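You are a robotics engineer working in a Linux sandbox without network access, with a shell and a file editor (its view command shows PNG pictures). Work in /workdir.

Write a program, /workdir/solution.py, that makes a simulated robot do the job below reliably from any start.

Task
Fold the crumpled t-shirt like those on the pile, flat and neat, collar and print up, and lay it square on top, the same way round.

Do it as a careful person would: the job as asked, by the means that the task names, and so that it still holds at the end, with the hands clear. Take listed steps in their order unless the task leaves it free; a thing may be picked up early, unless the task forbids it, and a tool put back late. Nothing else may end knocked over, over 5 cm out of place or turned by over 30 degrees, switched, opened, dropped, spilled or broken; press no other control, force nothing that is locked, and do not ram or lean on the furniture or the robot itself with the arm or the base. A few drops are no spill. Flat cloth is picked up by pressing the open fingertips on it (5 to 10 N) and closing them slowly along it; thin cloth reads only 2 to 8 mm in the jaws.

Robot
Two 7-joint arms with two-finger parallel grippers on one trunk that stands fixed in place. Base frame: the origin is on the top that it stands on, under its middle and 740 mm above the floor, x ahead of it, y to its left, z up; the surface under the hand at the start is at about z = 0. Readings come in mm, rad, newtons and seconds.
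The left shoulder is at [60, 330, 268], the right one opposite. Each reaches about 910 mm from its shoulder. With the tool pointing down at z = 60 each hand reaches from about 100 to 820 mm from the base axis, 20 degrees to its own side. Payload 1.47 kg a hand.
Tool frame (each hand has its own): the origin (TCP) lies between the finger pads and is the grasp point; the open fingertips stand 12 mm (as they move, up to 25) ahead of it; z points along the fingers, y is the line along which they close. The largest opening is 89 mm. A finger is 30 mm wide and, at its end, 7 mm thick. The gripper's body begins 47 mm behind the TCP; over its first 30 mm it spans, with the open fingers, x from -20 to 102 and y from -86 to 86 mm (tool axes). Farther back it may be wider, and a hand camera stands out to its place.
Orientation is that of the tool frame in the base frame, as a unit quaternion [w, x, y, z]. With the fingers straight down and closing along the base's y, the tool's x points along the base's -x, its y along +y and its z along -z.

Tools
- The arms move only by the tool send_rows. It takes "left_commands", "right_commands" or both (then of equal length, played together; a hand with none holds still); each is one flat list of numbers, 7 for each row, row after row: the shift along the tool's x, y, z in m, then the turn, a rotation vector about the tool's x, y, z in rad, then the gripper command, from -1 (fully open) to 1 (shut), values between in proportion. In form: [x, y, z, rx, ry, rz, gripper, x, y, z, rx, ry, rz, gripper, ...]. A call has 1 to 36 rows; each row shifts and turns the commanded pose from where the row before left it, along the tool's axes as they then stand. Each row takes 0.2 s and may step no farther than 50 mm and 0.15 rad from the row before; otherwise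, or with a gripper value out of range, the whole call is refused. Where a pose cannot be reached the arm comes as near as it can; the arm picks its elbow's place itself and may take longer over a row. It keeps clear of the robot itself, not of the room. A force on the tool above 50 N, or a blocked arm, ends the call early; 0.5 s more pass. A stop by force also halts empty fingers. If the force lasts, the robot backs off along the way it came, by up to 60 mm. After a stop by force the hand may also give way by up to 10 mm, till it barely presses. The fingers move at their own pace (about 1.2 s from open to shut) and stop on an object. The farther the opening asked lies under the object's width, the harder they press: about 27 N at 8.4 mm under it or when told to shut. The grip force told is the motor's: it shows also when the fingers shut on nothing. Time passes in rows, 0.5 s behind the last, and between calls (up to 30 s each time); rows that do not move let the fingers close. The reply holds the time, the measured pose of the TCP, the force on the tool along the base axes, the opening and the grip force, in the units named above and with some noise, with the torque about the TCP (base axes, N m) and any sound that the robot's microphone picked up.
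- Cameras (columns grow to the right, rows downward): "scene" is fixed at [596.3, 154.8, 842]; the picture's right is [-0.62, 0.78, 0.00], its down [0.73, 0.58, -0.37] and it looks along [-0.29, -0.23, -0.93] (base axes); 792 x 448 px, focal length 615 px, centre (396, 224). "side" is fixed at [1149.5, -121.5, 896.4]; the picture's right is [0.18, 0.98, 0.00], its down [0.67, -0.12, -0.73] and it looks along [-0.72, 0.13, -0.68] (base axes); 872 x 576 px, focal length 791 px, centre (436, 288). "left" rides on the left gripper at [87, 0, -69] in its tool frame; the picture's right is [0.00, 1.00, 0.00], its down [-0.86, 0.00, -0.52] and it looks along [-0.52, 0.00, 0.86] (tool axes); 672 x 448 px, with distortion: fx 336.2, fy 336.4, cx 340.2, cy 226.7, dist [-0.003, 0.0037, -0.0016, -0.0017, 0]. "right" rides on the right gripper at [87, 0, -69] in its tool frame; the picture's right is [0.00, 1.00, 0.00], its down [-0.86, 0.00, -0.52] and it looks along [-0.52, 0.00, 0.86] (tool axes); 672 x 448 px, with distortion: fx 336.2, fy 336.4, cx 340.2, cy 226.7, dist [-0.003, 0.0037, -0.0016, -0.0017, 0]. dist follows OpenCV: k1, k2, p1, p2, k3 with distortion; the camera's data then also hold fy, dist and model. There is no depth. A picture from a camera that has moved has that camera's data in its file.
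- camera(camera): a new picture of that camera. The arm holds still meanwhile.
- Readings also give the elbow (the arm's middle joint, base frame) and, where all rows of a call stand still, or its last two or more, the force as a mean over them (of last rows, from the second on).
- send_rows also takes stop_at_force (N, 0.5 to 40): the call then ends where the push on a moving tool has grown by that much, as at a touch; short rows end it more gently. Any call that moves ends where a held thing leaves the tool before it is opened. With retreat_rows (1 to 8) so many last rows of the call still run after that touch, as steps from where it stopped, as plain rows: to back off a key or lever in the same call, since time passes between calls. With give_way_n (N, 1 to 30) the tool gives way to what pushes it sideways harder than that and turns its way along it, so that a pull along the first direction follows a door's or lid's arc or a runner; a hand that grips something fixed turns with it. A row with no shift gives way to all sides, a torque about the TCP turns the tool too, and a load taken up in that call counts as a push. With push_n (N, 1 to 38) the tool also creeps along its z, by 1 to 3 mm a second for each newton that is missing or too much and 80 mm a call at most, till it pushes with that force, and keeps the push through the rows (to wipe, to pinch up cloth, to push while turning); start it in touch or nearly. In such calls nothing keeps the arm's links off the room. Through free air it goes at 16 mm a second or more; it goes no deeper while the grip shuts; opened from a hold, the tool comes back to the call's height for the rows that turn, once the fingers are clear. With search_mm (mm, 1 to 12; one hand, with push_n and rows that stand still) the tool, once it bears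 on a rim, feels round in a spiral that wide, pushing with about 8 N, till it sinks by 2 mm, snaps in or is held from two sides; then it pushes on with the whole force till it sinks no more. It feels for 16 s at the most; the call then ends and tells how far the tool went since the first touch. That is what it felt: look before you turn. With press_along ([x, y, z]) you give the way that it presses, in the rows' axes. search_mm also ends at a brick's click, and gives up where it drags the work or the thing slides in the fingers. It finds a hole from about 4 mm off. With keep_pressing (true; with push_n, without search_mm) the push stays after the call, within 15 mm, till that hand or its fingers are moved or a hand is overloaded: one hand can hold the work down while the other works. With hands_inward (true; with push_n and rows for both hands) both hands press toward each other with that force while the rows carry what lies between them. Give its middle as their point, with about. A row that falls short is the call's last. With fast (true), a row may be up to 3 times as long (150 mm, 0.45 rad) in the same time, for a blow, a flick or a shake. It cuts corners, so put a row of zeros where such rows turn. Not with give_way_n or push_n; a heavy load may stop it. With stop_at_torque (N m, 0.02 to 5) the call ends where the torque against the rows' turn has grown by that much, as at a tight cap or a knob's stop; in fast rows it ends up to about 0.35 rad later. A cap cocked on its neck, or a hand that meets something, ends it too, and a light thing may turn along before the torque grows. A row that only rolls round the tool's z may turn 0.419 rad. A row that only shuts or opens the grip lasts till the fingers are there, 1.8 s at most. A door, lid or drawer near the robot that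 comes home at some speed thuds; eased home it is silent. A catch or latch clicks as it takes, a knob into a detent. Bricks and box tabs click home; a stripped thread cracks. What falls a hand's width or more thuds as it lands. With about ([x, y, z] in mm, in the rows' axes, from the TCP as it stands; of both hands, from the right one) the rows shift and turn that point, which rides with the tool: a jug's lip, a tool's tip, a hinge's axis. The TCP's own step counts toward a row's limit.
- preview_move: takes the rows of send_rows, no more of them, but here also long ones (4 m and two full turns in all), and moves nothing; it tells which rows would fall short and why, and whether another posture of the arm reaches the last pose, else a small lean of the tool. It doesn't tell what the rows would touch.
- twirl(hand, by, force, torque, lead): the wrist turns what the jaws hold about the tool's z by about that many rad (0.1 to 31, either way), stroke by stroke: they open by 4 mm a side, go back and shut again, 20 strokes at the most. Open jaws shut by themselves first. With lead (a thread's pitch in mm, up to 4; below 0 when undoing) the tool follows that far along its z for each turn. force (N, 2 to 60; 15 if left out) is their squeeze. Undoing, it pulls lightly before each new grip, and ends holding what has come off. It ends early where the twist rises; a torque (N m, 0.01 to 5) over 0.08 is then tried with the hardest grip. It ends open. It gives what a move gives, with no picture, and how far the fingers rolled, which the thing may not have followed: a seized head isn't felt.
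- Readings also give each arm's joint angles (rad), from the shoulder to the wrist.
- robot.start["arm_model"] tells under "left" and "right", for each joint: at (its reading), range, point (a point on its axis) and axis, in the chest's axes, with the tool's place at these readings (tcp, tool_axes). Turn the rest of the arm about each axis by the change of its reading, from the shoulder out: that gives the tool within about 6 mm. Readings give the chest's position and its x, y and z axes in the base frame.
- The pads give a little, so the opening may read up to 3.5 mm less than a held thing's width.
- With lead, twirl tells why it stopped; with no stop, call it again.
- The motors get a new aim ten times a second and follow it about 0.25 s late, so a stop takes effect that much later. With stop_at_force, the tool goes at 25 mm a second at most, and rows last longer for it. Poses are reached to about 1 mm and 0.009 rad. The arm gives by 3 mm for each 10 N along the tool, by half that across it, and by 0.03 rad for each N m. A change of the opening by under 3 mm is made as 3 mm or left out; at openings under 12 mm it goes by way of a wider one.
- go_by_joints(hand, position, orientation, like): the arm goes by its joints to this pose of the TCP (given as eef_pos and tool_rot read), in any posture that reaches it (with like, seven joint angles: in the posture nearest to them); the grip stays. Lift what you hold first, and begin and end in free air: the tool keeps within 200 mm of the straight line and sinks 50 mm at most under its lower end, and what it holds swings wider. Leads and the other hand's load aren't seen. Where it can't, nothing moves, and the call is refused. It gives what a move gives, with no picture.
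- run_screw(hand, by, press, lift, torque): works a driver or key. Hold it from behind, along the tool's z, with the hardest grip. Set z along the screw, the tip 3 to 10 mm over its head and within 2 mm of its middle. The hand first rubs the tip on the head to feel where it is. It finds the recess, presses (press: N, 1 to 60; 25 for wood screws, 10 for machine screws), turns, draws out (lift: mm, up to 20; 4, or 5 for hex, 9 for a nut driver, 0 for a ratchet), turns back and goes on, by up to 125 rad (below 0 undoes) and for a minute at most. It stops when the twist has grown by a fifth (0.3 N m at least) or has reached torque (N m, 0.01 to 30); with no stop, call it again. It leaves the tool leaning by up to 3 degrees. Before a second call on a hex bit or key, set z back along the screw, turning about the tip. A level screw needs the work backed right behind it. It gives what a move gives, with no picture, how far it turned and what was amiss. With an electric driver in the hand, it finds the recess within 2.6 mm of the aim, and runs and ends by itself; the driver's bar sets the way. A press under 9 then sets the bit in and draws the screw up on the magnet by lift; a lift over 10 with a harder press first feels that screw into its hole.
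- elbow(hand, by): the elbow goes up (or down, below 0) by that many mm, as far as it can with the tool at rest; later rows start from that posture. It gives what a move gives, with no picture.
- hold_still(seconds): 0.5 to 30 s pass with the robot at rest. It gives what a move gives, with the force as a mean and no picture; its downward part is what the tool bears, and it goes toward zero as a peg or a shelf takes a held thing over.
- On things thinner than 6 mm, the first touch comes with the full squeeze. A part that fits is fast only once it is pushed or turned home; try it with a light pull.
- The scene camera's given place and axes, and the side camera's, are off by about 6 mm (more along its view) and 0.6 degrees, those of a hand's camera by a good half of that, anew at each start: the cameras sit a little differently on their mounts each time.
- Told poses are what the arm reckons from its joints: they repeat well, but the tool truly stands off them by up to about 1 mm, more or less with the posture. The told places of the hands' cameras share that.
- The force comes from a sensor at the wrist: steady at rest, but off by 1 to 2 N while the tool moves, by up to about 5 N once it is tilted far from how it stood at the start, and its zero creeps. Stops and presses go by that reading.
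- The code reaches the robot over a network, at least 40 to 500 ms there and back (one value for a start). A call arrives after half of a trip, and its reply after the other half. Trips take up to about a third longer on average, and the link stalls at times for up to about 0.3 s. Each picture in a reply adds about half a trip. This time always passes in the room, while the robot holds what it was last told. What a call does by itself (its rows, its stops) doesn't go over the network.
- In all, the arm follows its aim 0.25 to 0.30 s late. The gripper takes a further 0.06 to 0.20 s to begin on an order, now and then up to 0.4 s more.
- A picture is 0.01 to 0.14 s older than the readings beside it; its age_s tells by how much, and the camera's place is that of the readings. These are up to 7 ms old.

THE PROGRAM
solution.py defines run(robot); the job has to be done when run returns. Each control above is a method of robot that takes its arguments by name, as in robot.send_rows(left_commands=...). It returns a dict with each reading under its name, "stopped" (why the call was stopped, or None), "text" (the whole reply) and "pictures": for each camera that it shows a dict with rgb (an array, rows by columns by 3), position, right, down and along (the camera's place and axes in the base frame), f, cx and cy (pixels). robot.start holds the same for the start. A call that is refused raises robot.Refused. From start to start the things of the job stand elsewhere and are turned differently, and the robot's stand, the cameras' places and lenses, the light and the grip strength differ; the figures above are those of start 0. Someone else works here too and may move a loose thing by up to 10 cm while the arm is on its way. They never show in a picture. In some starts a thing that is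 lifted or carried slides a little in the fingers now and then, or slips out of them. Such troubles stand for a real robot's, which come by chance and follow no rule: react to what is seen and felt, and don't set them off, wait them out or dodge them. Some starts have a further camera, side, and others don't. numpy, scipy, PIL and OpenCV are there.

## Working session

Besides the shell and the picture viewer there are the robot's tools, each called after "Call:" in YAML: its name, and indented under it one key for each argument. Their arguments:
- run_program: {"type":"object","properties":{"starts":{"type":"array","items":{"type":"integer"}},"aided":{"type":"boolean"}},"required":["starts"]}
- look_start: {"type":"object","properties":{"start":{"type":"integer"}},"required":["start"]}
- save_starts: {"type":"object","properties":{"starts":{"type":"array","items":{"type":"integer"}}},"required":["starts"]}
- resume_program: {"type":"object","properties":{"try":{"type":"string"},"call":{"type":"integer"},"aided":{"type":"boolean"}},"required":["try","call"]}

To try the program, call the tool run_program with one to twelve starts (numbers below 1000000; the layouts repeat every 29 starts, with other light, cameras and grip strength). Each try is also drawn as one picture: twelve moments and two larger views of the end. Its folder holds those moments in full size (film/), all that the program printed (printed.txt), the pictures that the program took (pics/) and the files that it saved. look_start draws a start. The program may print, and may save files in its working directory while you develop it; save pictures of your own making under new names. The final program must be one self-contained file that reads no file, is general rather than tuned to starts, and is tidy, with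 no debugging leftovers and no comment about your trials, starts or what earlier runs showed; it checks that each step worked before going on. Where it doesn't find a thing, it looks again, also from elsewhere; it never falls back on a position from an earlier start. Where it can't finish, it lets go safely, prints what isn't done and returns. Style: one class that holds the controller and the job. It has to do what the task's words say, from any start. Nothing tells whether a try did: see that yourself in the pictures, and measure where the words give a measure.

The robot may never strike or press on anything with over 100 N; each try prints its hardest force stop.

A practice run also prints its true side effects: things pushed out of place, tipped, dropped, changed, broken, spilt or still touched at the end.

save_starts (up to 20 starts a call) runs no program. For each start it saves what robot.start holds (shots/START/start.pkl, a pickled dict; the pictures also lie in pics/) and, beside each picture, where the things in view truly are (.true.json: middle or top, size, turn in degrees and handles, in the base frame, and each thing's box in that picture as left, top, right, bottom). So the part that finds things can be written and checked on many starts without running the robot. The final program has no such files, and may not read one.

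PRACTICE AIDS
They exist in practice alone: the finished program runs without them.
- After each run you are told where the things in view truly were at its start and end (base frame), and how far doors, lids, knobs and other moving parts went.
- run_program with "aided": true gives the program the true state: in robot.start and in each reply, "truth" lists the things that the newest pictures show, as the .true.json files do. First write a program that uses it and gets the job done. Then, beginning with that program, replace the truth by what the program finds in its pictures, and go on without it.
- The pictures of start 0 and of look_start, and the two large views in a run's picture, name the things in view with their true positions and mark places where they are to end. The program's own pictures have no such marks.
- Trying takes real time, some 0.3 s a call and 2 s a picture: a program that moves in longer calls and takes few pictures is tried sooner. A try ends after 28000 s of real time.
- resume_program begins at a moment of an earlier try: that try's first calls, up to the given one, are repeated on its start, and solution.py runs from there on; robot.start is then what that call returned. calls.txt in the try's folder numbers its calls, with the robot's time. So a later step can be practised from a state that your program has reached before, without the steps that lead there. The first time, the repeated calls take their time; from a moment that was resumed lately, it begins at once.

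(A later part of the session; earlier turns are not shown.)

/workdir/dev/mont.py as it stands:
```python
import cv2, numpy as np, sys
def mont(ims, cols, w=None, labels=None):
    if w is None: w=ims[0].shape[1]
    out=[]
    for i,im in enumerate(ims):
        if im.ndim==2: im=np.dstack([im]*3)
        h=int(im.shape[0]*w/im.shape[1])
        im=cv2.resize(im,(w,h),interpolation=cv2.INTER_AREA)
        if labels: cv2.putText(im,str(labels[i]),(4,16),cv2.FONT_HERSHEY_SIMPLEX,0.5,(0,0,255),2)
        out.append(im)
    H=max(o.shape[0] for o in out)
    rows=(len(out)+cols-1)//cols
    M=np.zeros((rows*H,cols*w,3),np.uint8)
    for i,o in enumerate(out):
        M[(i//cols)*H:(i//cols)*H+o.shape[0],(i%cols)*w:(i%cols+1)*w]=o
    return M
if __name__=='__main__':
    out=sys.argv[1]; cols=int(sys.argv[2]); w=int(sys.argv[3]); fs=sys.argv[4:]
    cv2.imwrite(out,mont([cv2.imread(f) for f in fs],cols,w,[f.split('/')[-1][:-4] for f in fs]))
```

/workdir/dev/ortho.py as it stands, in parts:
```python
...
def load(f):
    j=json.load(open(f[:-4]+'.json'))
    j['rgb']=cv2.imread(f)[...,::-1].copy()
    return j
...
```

View /tmp/a.png

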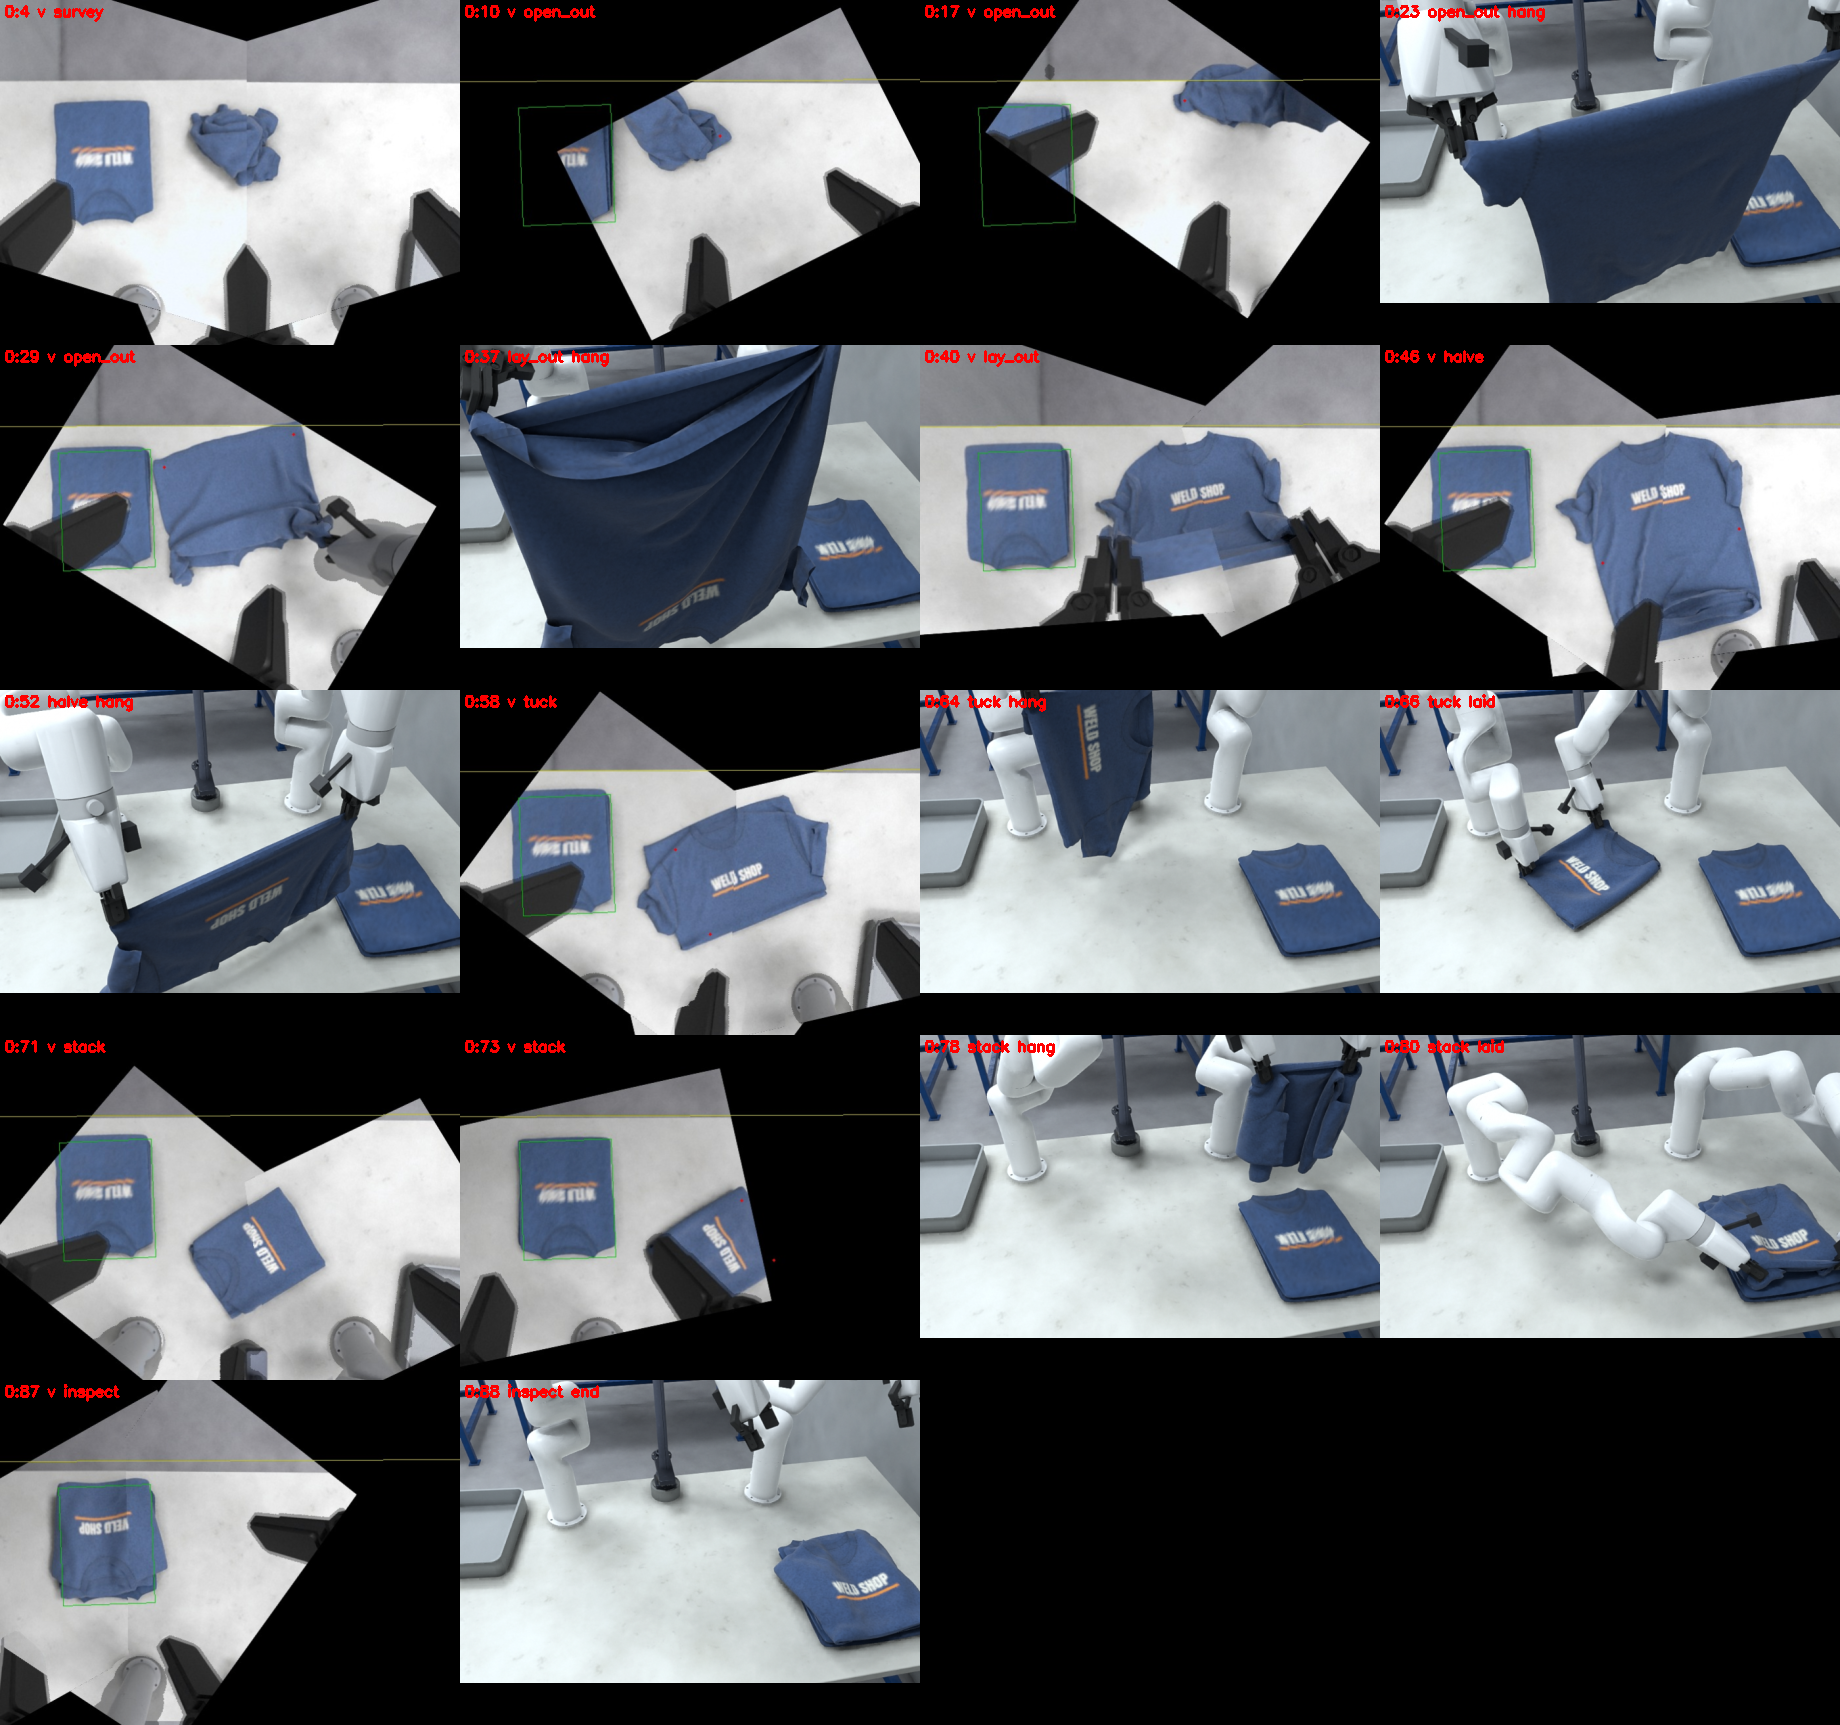

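```bash
cd /workdir; python3 /tmp/h.py 015 17 19 21 5 6 8 10 13 | cut -c1-130; ls shots | tr '\n' ' '; ls shots/0; cat w/mock.py | head -150
```

```text
runs/015_start5/log.txt
   [4] t=7 w=13 ===== open_out
   [10] t=28 pinch r 375,-21 H1:32/H0:82
   [17] t=50 pinch l 390,120 S3:31/N:204
   [23] t=68   HANG l S3:25/N:336 w=4.0 r H1:27/H0:403 w=4.4 span 718 z 249 523 83 520 224
   [29] t=78 pinch l 501,-129 S2:39/H0:112
   [35] t=98   HANG l S2:31/N:318 w=3.6 r H1:38/H0:345 w=4.0 span 496 z 261 576 570 1 277
   [41] t=109 pinch l 390,425 S3:96/H0:266
   [47] t=129   HANG l S3:89/N:346 w=4.0 r H1:38/H0:388 w=4.0 span 651 z 268 521 65 457 194
   [53] t=141 pinch r 364,-236 S2:30/H1:41
   [59] t=161   HANG l S3:90/N:350 w=4.0 r S2:26/N:344 w=4.0 span 609 z 111 39 531 454 365
   [65] t=173 pinch l 351,-245 H1:82/S2:132
   [71] t=179 w=2951 FAILED a hand fell short of its goal
   [73] t=179 w=2960 ===== recover
   [75] t=182 w=2992 ===== open_out
   [80] t=196 pinch l 392,-27 S3:25/H0:27
   [87] t=216 pinch r 417,-116 S2:26/N:246
   [93] t=234   HANG l S3:13/H0:24 w=5.2 r S2:27/N:300 w=6.8 span 640 z 511 211 513 522 466
   [99] t=244 pinch r 376,-57 H1:34/N:83
   [105] t=264   HANG l S3:16/H0:28 w=5.2 r N:215/S3:354 w=2.8 span 353 z 566 177 196 585 388
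   [111] t=275 pinch r 423,-29 H1:33/S3:226
   [117] t=295   HANG l S3:18/H0:23 w=4.0 r H1:51/S3:381 w=3.2 span 385 z 577 596 59 580 232
   [123] t=306 pinch l 560,26 S2:43/H1:278
   [129] t=324   HANG l S2:36/N:340 w=4.0 r H1:35/H0:407 w=3.2 span 452 z 300 691 700 63 357
   [132] t=328 PRINTS []
   [132] t=328 w=4992 ===== change_hands
   [134] t=334   HANG l S2:39/H1:307 w=4.0 r H1:40/S2:333 w=2.8 span 339 z 281 667 661 38 370
runs/015_start6/log.txt
   [4] t=8 w=14 ===== open_out
   [10] t=29 pinch r 429,117 S3:46/H0:65
   [17] t=53 pinch l 401,114 N:27/S3:98
   [23] t=75   HANG l N:31/S2:295 w=3.3 r H1:47/H0:335 w=4.0 span 563 z 254 557 324 286 565
   [29] t=87 pinch l 417,85 H0:22/H1:116
   [32] t=104 w=1875 FAILED the cloth left the left hand
   [34] t=104 w=1885 ===== recover
   [36] t=108 w=1917 ===== open_out
   [40] t=120 pinch l 466,-1 N:54/S3:108
   [47] t=144 pinch r 291,74 H1:47/H0:55
   [53] t=165   HANG l N:40/S3:274 w=4.3 r H1:41/H0:165 w=5.0 span 604 z 368 495 179 292 505
   [59] t=176 pinch r 308,79 H1:140/S2:171
   [65] t=197   HANG l N:39/S3:270 w=4.3 r H1:249/H0:281 w=3.6 span 365 z 312 345 230 345 568
   [71] t=208 pinch r 355,181 S3:71/N:72
   [75] t=212 w=3581 FAILED a hand fell short of its goal
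   [77] t=212 w=3593 ===== recover
   [79] t=216 w=3639 FAILED a move was stopped: stopped in row 2 (left hand): the arm was blocked; the commanded 
runs/015_start8/log.txt
   [4] t=7 w=14 ===== open_out
   [10] t=27 pinch r 321,9 H1:19/H0:71
   [17] t=49 pinch l 313,43 S3:93/N:144
   [20] t=64 w=1150 FAILED the cloth left the left hand
   [22] t=64 w=1160 ===== recover
   [24] t=68 w=1200 ===== open_out
   [28] t=82 pinch l 376,-62 S3:91/N:117
   [35] t=104 pinch r 549,-114 H1:5/S2:79
   [41] t=130   HANG l N:141/S3:157 w=3.6 r H1:183/S2:331 w=3.2 span 550 z 153 411 302 437 465
   [46] t=140 w=2327 FAILED a hand fell short of its goal
   [48] t=140 w=2335 ===== recover
   [50] t=144 w=2359 ===== open_out
   [52] t=146 w=2387 FAILED a move was stopped: stopped in row 3 (left hand): the force on the tool passed its li
   [54] t=146 w=2397 ===== recover
   [56] t=149 w=2427 ===== open_out
   [60] t=162 pinch r 521,9 H1:51/H0:76
   [67] t=185 pinch l 434,89 N:39/S3:152
   [73] t=205   HANG l N:33/S3:294 w=4.0 r H0:172/H1:306 w=2.9 span 642 z 377 255 236 288 532
   [79] t=215 pinch l 413,-105 H1:111/H0:176
   [82] t=227 w=3728 FAILED a move was stopped: stopped in row 14 (left hand): the force on the tool passed its l
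   [84] t=227 w=3739 ===== recover
runs/015_start10/log.txt
   [4] t=7 w=12 ===== open_out
   [10] t=25 pinch r 442,53 N:47/H1:53
   [17] t=47 pinch l 469,-11 H0:21/H1:59
   [23] t=68   HANG l H0:33/H1:344 w=6.7 r N:40/S3:269 w=6.4 span 562 z 577 256 316 357 568
   [29] t=80 pinch l 471,-24 S2:37/N:136
   [36] t=102 w=2073 FAILED a move was stopped: stopped in row 1 (left hand): the arm was blocked (arm near the o
   [38] t=102 w=2081 ===== recover
   [41] t=105 w=2150 FAILED go_by_joints was refused: it found no way there; nothing moved
runs/015_start13/log.txt
   [7] t=12 w=20 ===== open_out
   [13] t=32 pinch r 483,-49 S2:37/N:57
   [20] t=54 pinch l 518,68 H0:31/H1:255
   [26] t=74   HANG l H0:33/H1:389 w=4.0 r S2:37/N:45 w=4.4 span 650 z 540 227 508 215 503
   [32] t=84 pinch l 484,-139 N:108/S3:135
   [33] t=89 w=1595 FAILED a move was stopped: stopped in row 19 (left hand): the force on the tool passed its li
   [35] t=89 w=1612 ===== recover
   [37] t=93 w=1670 ===== open_out
   [42] t=111 pinch l 534,-259 H0:49/S3:195
   [49] t=134 pinch r 476,-176 S2:28/N:104
   [55] t=154   HANG l H0:50/H1:429 w=2.9 r S2:35/N:212 w=8.5 span 657 z 503 208 540 159 327
   [61] t=164 pinch r 472,4 H1:10/S3:38
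   [67] t=186   HANG l H0:44/H1:396 w=2.3 r H1:28/H0:416 w=2.9 span 417 z 656 704 134 222 70
   [70] t=191 PRINTS [[(504, -57), '18.3deg']]
   [73] t=199 w=3326 ===== halve
   [85] t=231 w=3786 ===== tuck
   [98] t=266 w=4118 ===== stack
   [112] t=304 w=4464 ===== inspect
runs/015_start17/log.txt
   [4] t=7 w=12 ===== open_out
   [10] t=25 pinch r 612,-24 S2:21/N:56
   [17] t=50 pinch l 738,-70 H0:50/H1:89
   [23] t=71   HANG l H0:44/H1:423 w=5.6 r S2:28/N:279 w=6.4 span 687 z 518 228 506 113 270
   [29] t=82 pinch l 490,103 S3:32/H1:52
   [35] t=104   HANG l S3:24/N:331 w=3.6 r S2:29/N:297 w=6.0 span 562 z 101 167 575 590 451
   [41] t=115 pinch l 364,125 H1:17/S2:203
   [47] t=133   HANG l H1:39/S2:422 w=6.8 r S2:31/N:260 w=5.2 span 407 z 271 658 669 117 440
   [50] t=137 PRINTS []
   [50] t=137 w=2714 ===== change_hands
   [52] t=143   HANG l H1:50/S2:363 w=6.0 r S2:30/N:272 w=4.8 span 341 z 274 672 669 90 424
   [58] t=154 pinch l 535,-200 S2:14/N:214 r 149,-78 H1:32/H0:128
   [64] t=180   HANG l S2:10/N:296 w=6.0 r H1:36/H0:321 w=3.2 span 418 z 397 696 697 141 400
   [67] t=184 PRINTS []
   [67] t=184 w=3474 FAILED the shirt doesn't come to lie with its print up
   [68] t=184 w=3485 ===== recover
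   [70] t=188 w=3552 ===== open_out
   [74] t=201 pinch r 418,-71 H0:85/H1:118
   [81] t=226 pinch l 490,-6 S2:53/N:117
   [87] t=244   HANG l S2:41/N:304 w=4.4 r H0:84/H1:390 w=3.6 span 639 z 450 222 530 110 249
   [93] t=254 pinch l 532,-108 S3:31/H1:125
   [99] t=277   HANG l S3:28/N:333 w=4.0 r H0:74/H1:374 w=3.6 span 405 z 620 322 67 720 362
   [102] t=281 PRINTS []
   [102] t=281 w=4597 ===== change_hands
   [104] t=287   HANG l S3:27/N:339 w=4.0 r H0:81/S3:330 w=3.6 span 340 z 614 303 49 690 357
   [110] t=298 pinch l 519,-189 H0:7/H1:125 r 161,-54 S3:49/N:193
   [116] t=323   HANG l H0:23/N:358 w=6.0 r S3:44/N:203 w=4.0 span 373 z 678 305 189 651 520
   [119] t=327 PRINTS []
   [119] t=327 w=5054 FAILED the shirt doesn't come to lie with its print up
   [120] t=327 w=5061 ===== recover
runs/015_start19/log.txt
   [4] t=8 w=14 ===== open_out
   [10] t=31 pinch r 323,-79 S2:41/N:123
   [17] t=53 pinch l 286,170 H0:37/S3:232
   [23] t=74   HANG l H0:32/H1:398 w=4.9 r S2:25/N:248 w=4.1 span 713 z 531 240 504 139 312
   [29] t=85 pinch l 463,515 H0:55/H1:162
   [35] t=111   HANG l H0:3/S3:331 w=5.1 r S2:26/N:233 w=4.1 span 631 z 526 247 508 225 358
   [41] t=121 pinch l 501,463 S3:11/H1:92
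   [47] t=153   HANG l H0:101/H1:330 w=3.2 r S2:26/N:246 w=4.1 span 597 z 467 237 504 91 302
   [53] t=164 pinch r 543,85 S3:20/H1:107
   [59] t=187   HANG l H0:113/H1:276 w=3.2 r S3:61/H1:316 w=1.9 span 419 z 619 488 92 637 313
   [62] t=191 PRINTS []
   [62] t=191 w=3707 ===== change_hands
   [64] t=200   HANG l H0:114/H1:265 w=2.7 r S3:62/H1:319 w=1.6 span 337 z 609 455 74 629 322
   [70] t=213 pinch l 257,38 S3:30/N:156 r 622,118 H0:93/H1:234
   [76] t=232   HANG l S3:20/N:302 w=5.1 r H0:38/H1:239 w=5.7 span 395 z 681 476 107 700 393
   [79] t=237 PRINTS []
   [79] t=237 w=4192 FAILED the shirt doesn't come to lie with its print up
   [80] t=237 w=4201 ===== recover
runs/015_start21/log.txt
   [4] t=8 w=13 ===== open_out
   [10] t=30 pinch r 367,50 H0:49/H1:55
   [17] t=54 pinch l 306,23 S3:20/N:96
   [23] t=77   HANG l S3:5/H0:316 w=5.1 r H1:61/H0:289 w=4.8 span 572 z 491 579 112 587 279
   [29] t=90 pinch l 679,380 N:32/S3:131
   [35] t=118   HANG l N:28/S3:318 w=2.7 r H1:72/H0:280 w=4.8 span 611 z 384 514 239 232 525
   [41] t=130 pinch l 495,-60 S2:36/H1:75
   [47] t=157   HANG l H0:175/N:212 w=3.7 r H1:74/H0:273 w=4.8 span 346 z 457 572 367 247 384
   [53] t=170 pinch r 243,108 N:61/S3:66
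   [59] t=195   HANG l N:232/S2:250 w=2.0 r S3:119/N:152 w=5.1 span 345 z 74 101 356 473 511
   [65] t=207 pinch l 529,18 H0:82/N:244
   [71] t=234   HANG l H0:92/H1:320 w=4.4 r N:104/S3:121 w=4.8 span 442 z 637 374 348 577 631
   [74] t=239 PRINTS []
   [74] t=239 w=4189 ===== change_hands
   [76] t=246   HANG l H0:88/N:287 w=4.1 r N:114/S3:125 w=4.1 span 340 z 612 366 313 568 598
   [82] t=259 pinch l 522,-208 S3:108/N:122 r 188,-63 H0:55/H1:143
   [88] t=285   HANG l S3:117/N:156 w=6.5 r H0:38/H1:204 w=6.1 span 417 z 674 499 327 580 558
   [91] t=290 PRINTS []
   [91] t=290 w=4688 FAILED the shirt doesn't come to lie with its print up
   [92] t=290 w=4697 ===== recover
0 1 10 11 12 13 14 15 16 17 18 19 2 20 21 22 23 24 25 26 27 28 29 3 30 31 4 42 46 5 52 54 55 58 6 7 75 8 81 83 9 pics
start.pkl
"""Kinematic robot + single-layer PBD cloth, for logic tests only."""
import sys, os, json, pickle, numpy as np, cv2
from scipy.spatial.transform import Rotation as Rot
exec(open('/workdir/dev/kin.py').read())
H=('left','right')
os.environ['MOCK']='1'
OUT=np.array([(238,0),(238,400),(288,380),(365,510),(200,625),(143,647),(72,685),(0,665)],float)
def inside(poly,P): return np.array([cv2.pointPolygonTest(poly.astype(np.float32),(float(p[0]),float(p[1])),True) for p in P])
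class Cloth:
    def __init__(s,c,rng):
        poly=np.vstack([OUT,(OUT*[-1,1])[-2::-1]]); s.poly=poly
        xs=np.r_[-365,-322,-280,np.linspace(-238,238,15),280,322,365]; ys=np.linspace(0,685,20); s.xs,s.ys=xs,ys
        G=np.stack(np.meshgrid(xs,ys,indexing='ij'),-1); d=inside(poly,G.reshape(-1,2)).reshape(G.shape[:2]); ok=d>-14
        idx=-np.ones(ok.shape,int); idx[ok]=np.arange(ok.sum()); s.uv=G[ok]; s.idx=idx
        s.groups=[]
        for (di,dj,k) in ((1,0,1),(0,1,1),(1,1,.5),(1,-1,.5),(2,0,.03),(0,2,.03)):
            E={}
            for i in range(len(xs)):
                for j in range(len(ys)):
                    a,b=i+di,j+dj
                    if 0<=a<len(xs) and 0<=b<len(ys) and ok[i,j] and ok[a,b]: E.setdefault(((i//max(di,1)) if di else (j//dj))%2,[]).append((idx[i,j],idx[a,b]))
            for e in E.values():
                e=np.array(e); s.groups.append((e[:,0],e[:,1],np.linalg.norm(s.uv[e[:,0]]-s.uv[e[:,1]],axis=1),k))
        T=[]
        for i in range(len(xs)-1):
            for j in range(len(ys)-1):
                q=[v for v in (idx[i,j],idx[i+1,j],idx[i+1,j+1],idx[i,j+1]) if v>=0]
                if len(q)>=3: T.append(q[:3])
                if len(q)==4: T.append([q[0],q[2],q[3]])
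        s.T=np.array(T)
        u=s.uv-[0,320]; a=rng.uniform(0,6.28); R=np.array([[np.cos(a),-np.sin(a)],[np.sin(a),np.cos(a)]])
        tri=lambda x,p: np.abs((x+p/2)%(2*p)-p)-p/2
        f=np.c_[tri(u[:,0]+rng.uniform(-80,80),170),tri(u[:,1]+rng.uniform(-80,80),190)]
        s.x=np.c_[f@R.T+c,2+rng.uniform(0.3,1,len(u))*np.maximum(0,100-0.8*np.linalg.norm(f,axis=1))]; s.v=s.x*0; s.pins={}; s.quiet=99
        near=lambda p:int(np.argmin(np.linalg.norm(s.uv-p,axis=1)))
        s.marks=[near(p) for p in ((238,0),(-238,0),(-365,510),(365,510),(0,665))]
    def at(s,u,v):
        i=np.searchsorted(s.xs,u)-1; j=np.searchsorted(s.ys,v)-1; a=(u-s.xs[i])/(s.xs[i+1]-s.xs[i]); b=(v-s.ys[j])/(s.ys[j+1]-s.ys[j]); X=lambda p,q:s.x[s.idx[i+p,j+q]]
        return (1-a)*(1-b)*X(0,0)+a*(1-b)*X(1,0)+(1-a)*b*X(0,1)+a*b*X(1,1)
    def step(s,dt,tips,floor):
        if not s.pins and s.quiet>12: return
        x0=s.x.copy(); s.v[:,2]-=9810*dt*0.35; s.v*=0.85; x=s.x+s.v*dt
        f=floor(x0); f=np.where(x0[:,2]<f-45,-1e4,f)
        for it in range(5):
            for h,(ii,off,geo) in s.pins.items():
                d=x-tips[h]; n=np.linalg.norm(d,axis=1)+1e-9; x=tips[h]+d*np.minimum(1,geo/n)[:,None]
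            for a,b,l,k in s.groups:
                d=x[b]-x[a]; n=np.sqrt((d*d).sum(1))+1e-9; c=d*(k*0.5*(1-l/n))[:,None]; x[a]+=c; x[b]-=c
                for h,(ii,off,geo) in s.pins.items(): x[ii]=tips[h]+off
            pen=f+2-x[:,2]; m=pen>0; x[m,2]=f[m]+2
            t=x[m,:2]-x0[m,:2]; n=np.linalg.norm(t,axis=1)+1e-9; x[m,:2]-=t*np.minimum(1,1.5*np.minimum(pen[m],3)/n)[:,None]
        s.v=(x-x0)/dt; s.x=x; s.quiet=0 if s.pins else s.quiet+1
class Refused(Exception): pass
class Robot:
    Refused=Refused
    def __init__(s,n,seed=0):
        st=pickle.load(open(f'/workdir/shots/{n}/start.pkl','rb')); s.st=st; s.L=json.load(open('/workdir/dev/layouts.json'))[str(n%29)]
        s.arm={h:Arm(st,h) for h in H}; s.q={h:np.array(st[h+'_joint angles']) for h in H}; s.w={h:89. for h in H}; s.t=0; s.n=0; s.short=[]
        s.cloth=Cloth(np.array(s.L['heap']),np.random.default_rng(seed+n))
        a=np.radians(90 if s.L['ang']==0 else 45 if s.L['ang']==45 else 0); s.u=np.array([np.cos(a),np.sin(a)]); s.v=np.array([s.u[1],-s.u[0]])
        a=np.radians(s.L['yaw']); s.pu=np.array([np.cos(a),np.sin(a)]); s.pv=np.array([s.pu[1],-s.pu[0]]); s.pc=np.array(s.L['pile'],float)
        s.start=dict(st); s.start.update(s.read()); pass
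        s.start['pictures']={c:s.render(c) for c in st['pictures']}
    def floor(s,x):
        d=x[:,:2]-s.pc; m=np.minimum(143-np.abs(d@s.pu),186-np.abs(d@s.pv))
        return np.where(x[:,:2]@s.v>s.L['edge'],-740,np.clip(m+20,0,20)*2)
    def pose(s,h): x,X,_,_=s.arm[h].fk(s.q[h]); return x,Rot.from_matrix(X)
    def tip(s,h): x,R=s.pose(h); return x+R.apply([0,0,24])
    def tension(s):
        p=s.cloth.pins
        if len(p)<2: return 0
        return max(0,np.linalg.norm(s.tip('left')-s.tip('right'))-np.linalg.norm(s.cloth.uv[p['left'][0][0]]-s.cloth.uv[p['right'][0][0]])+5)*0.15
    def read(s,stopped=None,text=''):
        r=dict(stopped=stopped,text=text,clock=round(s.t,1),pictures={})
        for h in H:
            x,R=s.pose(h); q=R.as_quat(); d=s.tip(H[h=='left'])-s.tip(h)
            r.update({h+'_eef_pos':x.round(1).tolist(),h+'_tool_rot':[q[3],*q[:3]],h+'_ft_force':(s.tension()*d/np.linalg.norm(d)).round(1).tolist(),h+'_width':3. if h in s.cloth.pins else round(s.w[h],1),h+'_gripper_force':0,h+'_joint angles':s.q[h].tolist(),h+'_elbow':s.arm[h].fk(s.q[h])[2][3].tolist()})
        return r
    def truth(s):
        x=s.cloth.x[s.cloth.marks]
        return [dict(name='blue work t-shirt',centre=s.cloth.x.mean(0).tolist(),own_corners=x[:4].tolist(),neck=x[4].tolist(),lies_open=0),dict(name='folded blue t-shirt',centre=[*s.pc,29],yaw=s.L['yaw'])]
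    def advance(s,old,n=5):
        new={h:s.tip(h) for h in H}
        for k in range(1,n+1): s.cloth.step(0.04,{h:old[h]+(new[h]-old[h])*k/n for h in H},s.floor)
        s.t+=0.04*n
    def setgrip(s,h,g):
        w=44.5*(1-g); c=s.cloth
        if w<1 and s.w[h]>=1:
            t=s.tip(h); d=np.linalg.norm(c.x-t,axis=1); ii=np.argsort(d); ii=ii[d[ii]<max(d.min()+4,22)]
            if getattr(s,'single',True):
                k=ii[np.argmax(np.linalg.norm(c.uv[ii]-[0,330],axis=1))]; ii=np.r_[k,ii[(np.linalg.norm(c.uv[ii]-c.uv[k],axis=1)<45)&(ii!=k)]]
            if d.min()<34: c.pins[h]=(ii,(c.x[ii]-t)*0.8,np.min([np.linalg.norm(c.uv-c.uv[i],axis=1) for i in ii],0)+d[ii].max()); c.quiet=0
        if w>8: c.pins.pop(h,None)
        s.w[h]=w
    def send_rows(s,left_commands=None,right_commands=None,stop_at_force=None,push_n=None,fast=False,dry=False,**kw):
        C={h:np.array(c).reshape(-1,7) for h,c in zip(H,(left_commands,right_commands)) if c is not None}; N={len(c) for c in C.values()}; m=3 if fast else 1
        if len(N)!=1 or not 1<=max(N)<=36: raise Refused('rows %s'%N)
        for c in C.values():
            if not dry and (np.linalg.norm(c[:,:3],axis=1).max()>0.05*m or np.linalg.norm(c[:,3:6],axis=1).max()>0.15*m) or np.abs(c[:,6]).max()>1 or not np.isfinite(c).all(): raise Refused('step')
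        if stop_at_force:
            C={h:np.repeat(c*([.2]*6+[1]),5,0) for h,c in C.items()}; N={5*max(N)}
        P={h:s.pose(h) for h in C}; text=''; stopped=None; T0=s.tension(); q0=dict(s.q)
        if push_n:
            for h in C:
                t=s.tip(h); P[h]=(P[h][0]+[0,0,max(s.floor(t[None])[0]+3-t[2],-60)],P[h][1])
        for k in range(max(N)):
            old={h:s.tip(h) for h in H}
            for h,c in C.items():
                x,R=P[h]; P[h]=(x+R.apply(c[k,:3]*1000),R*Rot.from_rotvec(c[k,3:6]))
                s.q[h],e=s.arm[h].ik(*P[h],s.q[h]+0.2*(s.arm[h].seed(P[h][0])-s.q[h])*[1,0,1,0,0,0,0],iters=30,margin=0.0)
                if e>0.02: text+=f'{h} hand out of reach row {k} {e:.2f} {s.q[h].round(2)}\n'
                if dry: continue
                s.setgrip(h,c[k,6]); t=s.tip(h)
                if t[2]<s.floor(t[None])[0]-6: stopped='force'; text+='hit'
            if text and not dry: s.short.append(text)
            if dry:
                if text: break
                continue
            s.advance(old,5)
            if s.tension()-T0>(stop_at_force or 50): stopped='force'
            if text or stopped: break
        if dry: s.q=q0; return dict(text=text or 'every row is in reach',stopped=None)
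        s.advance({h:s.tip(h) for h in H},12); s.n+=1
        return s.read(stopped,text)
    def preview_move(s,**kw): return s.send_rows(dry=True,**kw)
    def go_by_joints(s,hand,position,orientation,like=None):
        w,x,y,z=orientation; q,e=s.arm[hand].ik(np.array(position),Rot.from_quat([x,y,z,w]),like if like is not None else s.q[hand],iters=150)
        if e>0.02: raise Refused('cannot reach')
        old={h:s.tip(h) for h in H}; s.q[hand]=q; s.advance(old,75); s.n+=1; return s.read()
    def hold_still(s,seconds): s.advance({h:s.tip(h) for h in H},int(seconds*25)); s.n+=1; return s.read()
    def render(s,c):
        if c not in s.st['pictures']: raise Refused('no camera')
        p=dict(s.st['pictures'][c]); p.pop('dist',None)
        if c in H:
            x,R=s.pose(c); p.update(position=x+R.apply([87,0,-69]),right=R.apply([0,1,0]),down=R.apply([-.857,0,-.515]),along=R.apply([-.515,0,.857]))
        M=np.array([p['right'],p['down'],p['along']]); o=np.array(p['position']); h,w=p['rgb'].shape[:2]
        U,V=np.meshgrid(np.arange(w),np.arange(h)); D=np.dstack([(U-p['cx'])/p['f'],(V-p['cy'])/p.get('fy',p['f']),np.ones((h,w))])@M
        hit=lambda z:(o+D*((z-o[2])/np.minimum(D[...,2:],-1e-3)))[...,:2]
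        im=np.full((h,w,3),(120,117,120),np.uint8); g=hit(0); im[(g@s.v<s.L['edge'])&(g@s.v>s.L['edge']-850)&(np.abs(g@s.u)<1200)]=(215,212,205)
        for z in (2,20,40):
            g=hit(z)-s.pc; a,b=g@s.pu,g@s.pv; im[(np.abs(a)<137)&(np.abs(b-3)<175)]=(55,80,125) if z==40 else (35,50,80)
        im[(np.abs(a)<80)&(np.abs(b-8)<18)]=(225,225,225); im[(np.abs(a)<92)&(np.abs(b-41)<6)]=(220,130,70)
        cl=s.cloth; Y=(cl.x-o)@M.T; px=np.c_[Y[:,0]/Y[:,2]*p['f']+p['cx'],Y[:,1]/Y[:,2]*p.get('fy',p['f'])+p['cy']]
        X=cl.x[cl.T]; n=np.cross(X[:,1]-X[:,0],X[:,2]-X[:,0]); front=(n*(o-X[:,0])).sum(1)>0; uv=cl.uv[cl.T].mean(1)
        for i in np.argsort(X[:,:,2].mean(1)-np.abs(uv[:,0])*0.01+uv[:,1]*0.01):
            if Y[cl.T[i],2].min()<30: continue
            col=(55,80,125)
            cv2.fillConvexPoly(im,(px[cl.T[i]]*8).astype(np.int32),col,cv2.LINE_AA,3)
        for v0,v1,col in ((478,512,(225,225,225)),(454,466,(220,130,70))):
            for u0 in range(-85,85,17):
```

```bash
cd /workdir; cat > /tmp/heaps.py <<'E'
import cv2,glob,json,numpy as np,sys
sys.path.insert(0,'/workdir/dev')
from mont import mont
L=json.load(open('dev/layouts.json'))
ims=[];labs=[]
for f in sorted(glob.glob('runs/015_start*/v004_survey.jpg')):
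    n=f.split('start')[1].split('/')[0]; im=cv2.imread(f); x,y=L[n]['heap']
    u,v=int((750-y)/2),int((1000-x)/2)
    im=cv2.copyMakeBorder(im,200,200,200,200,cv2.BORDER_CONSTANT); c=im[v+200-115:v+200+115,u+200-115:u+200+115]
    ims.append(cv2.resize(c,(460,460),interpolation=cv2.INTER_CUBIC)); labs.append(n)
cv2.imwrite('/tmp/a.png',mont(ims,4,400,labs))
E
python3 /tmp/heaps.py
```

```text
(no output)
```

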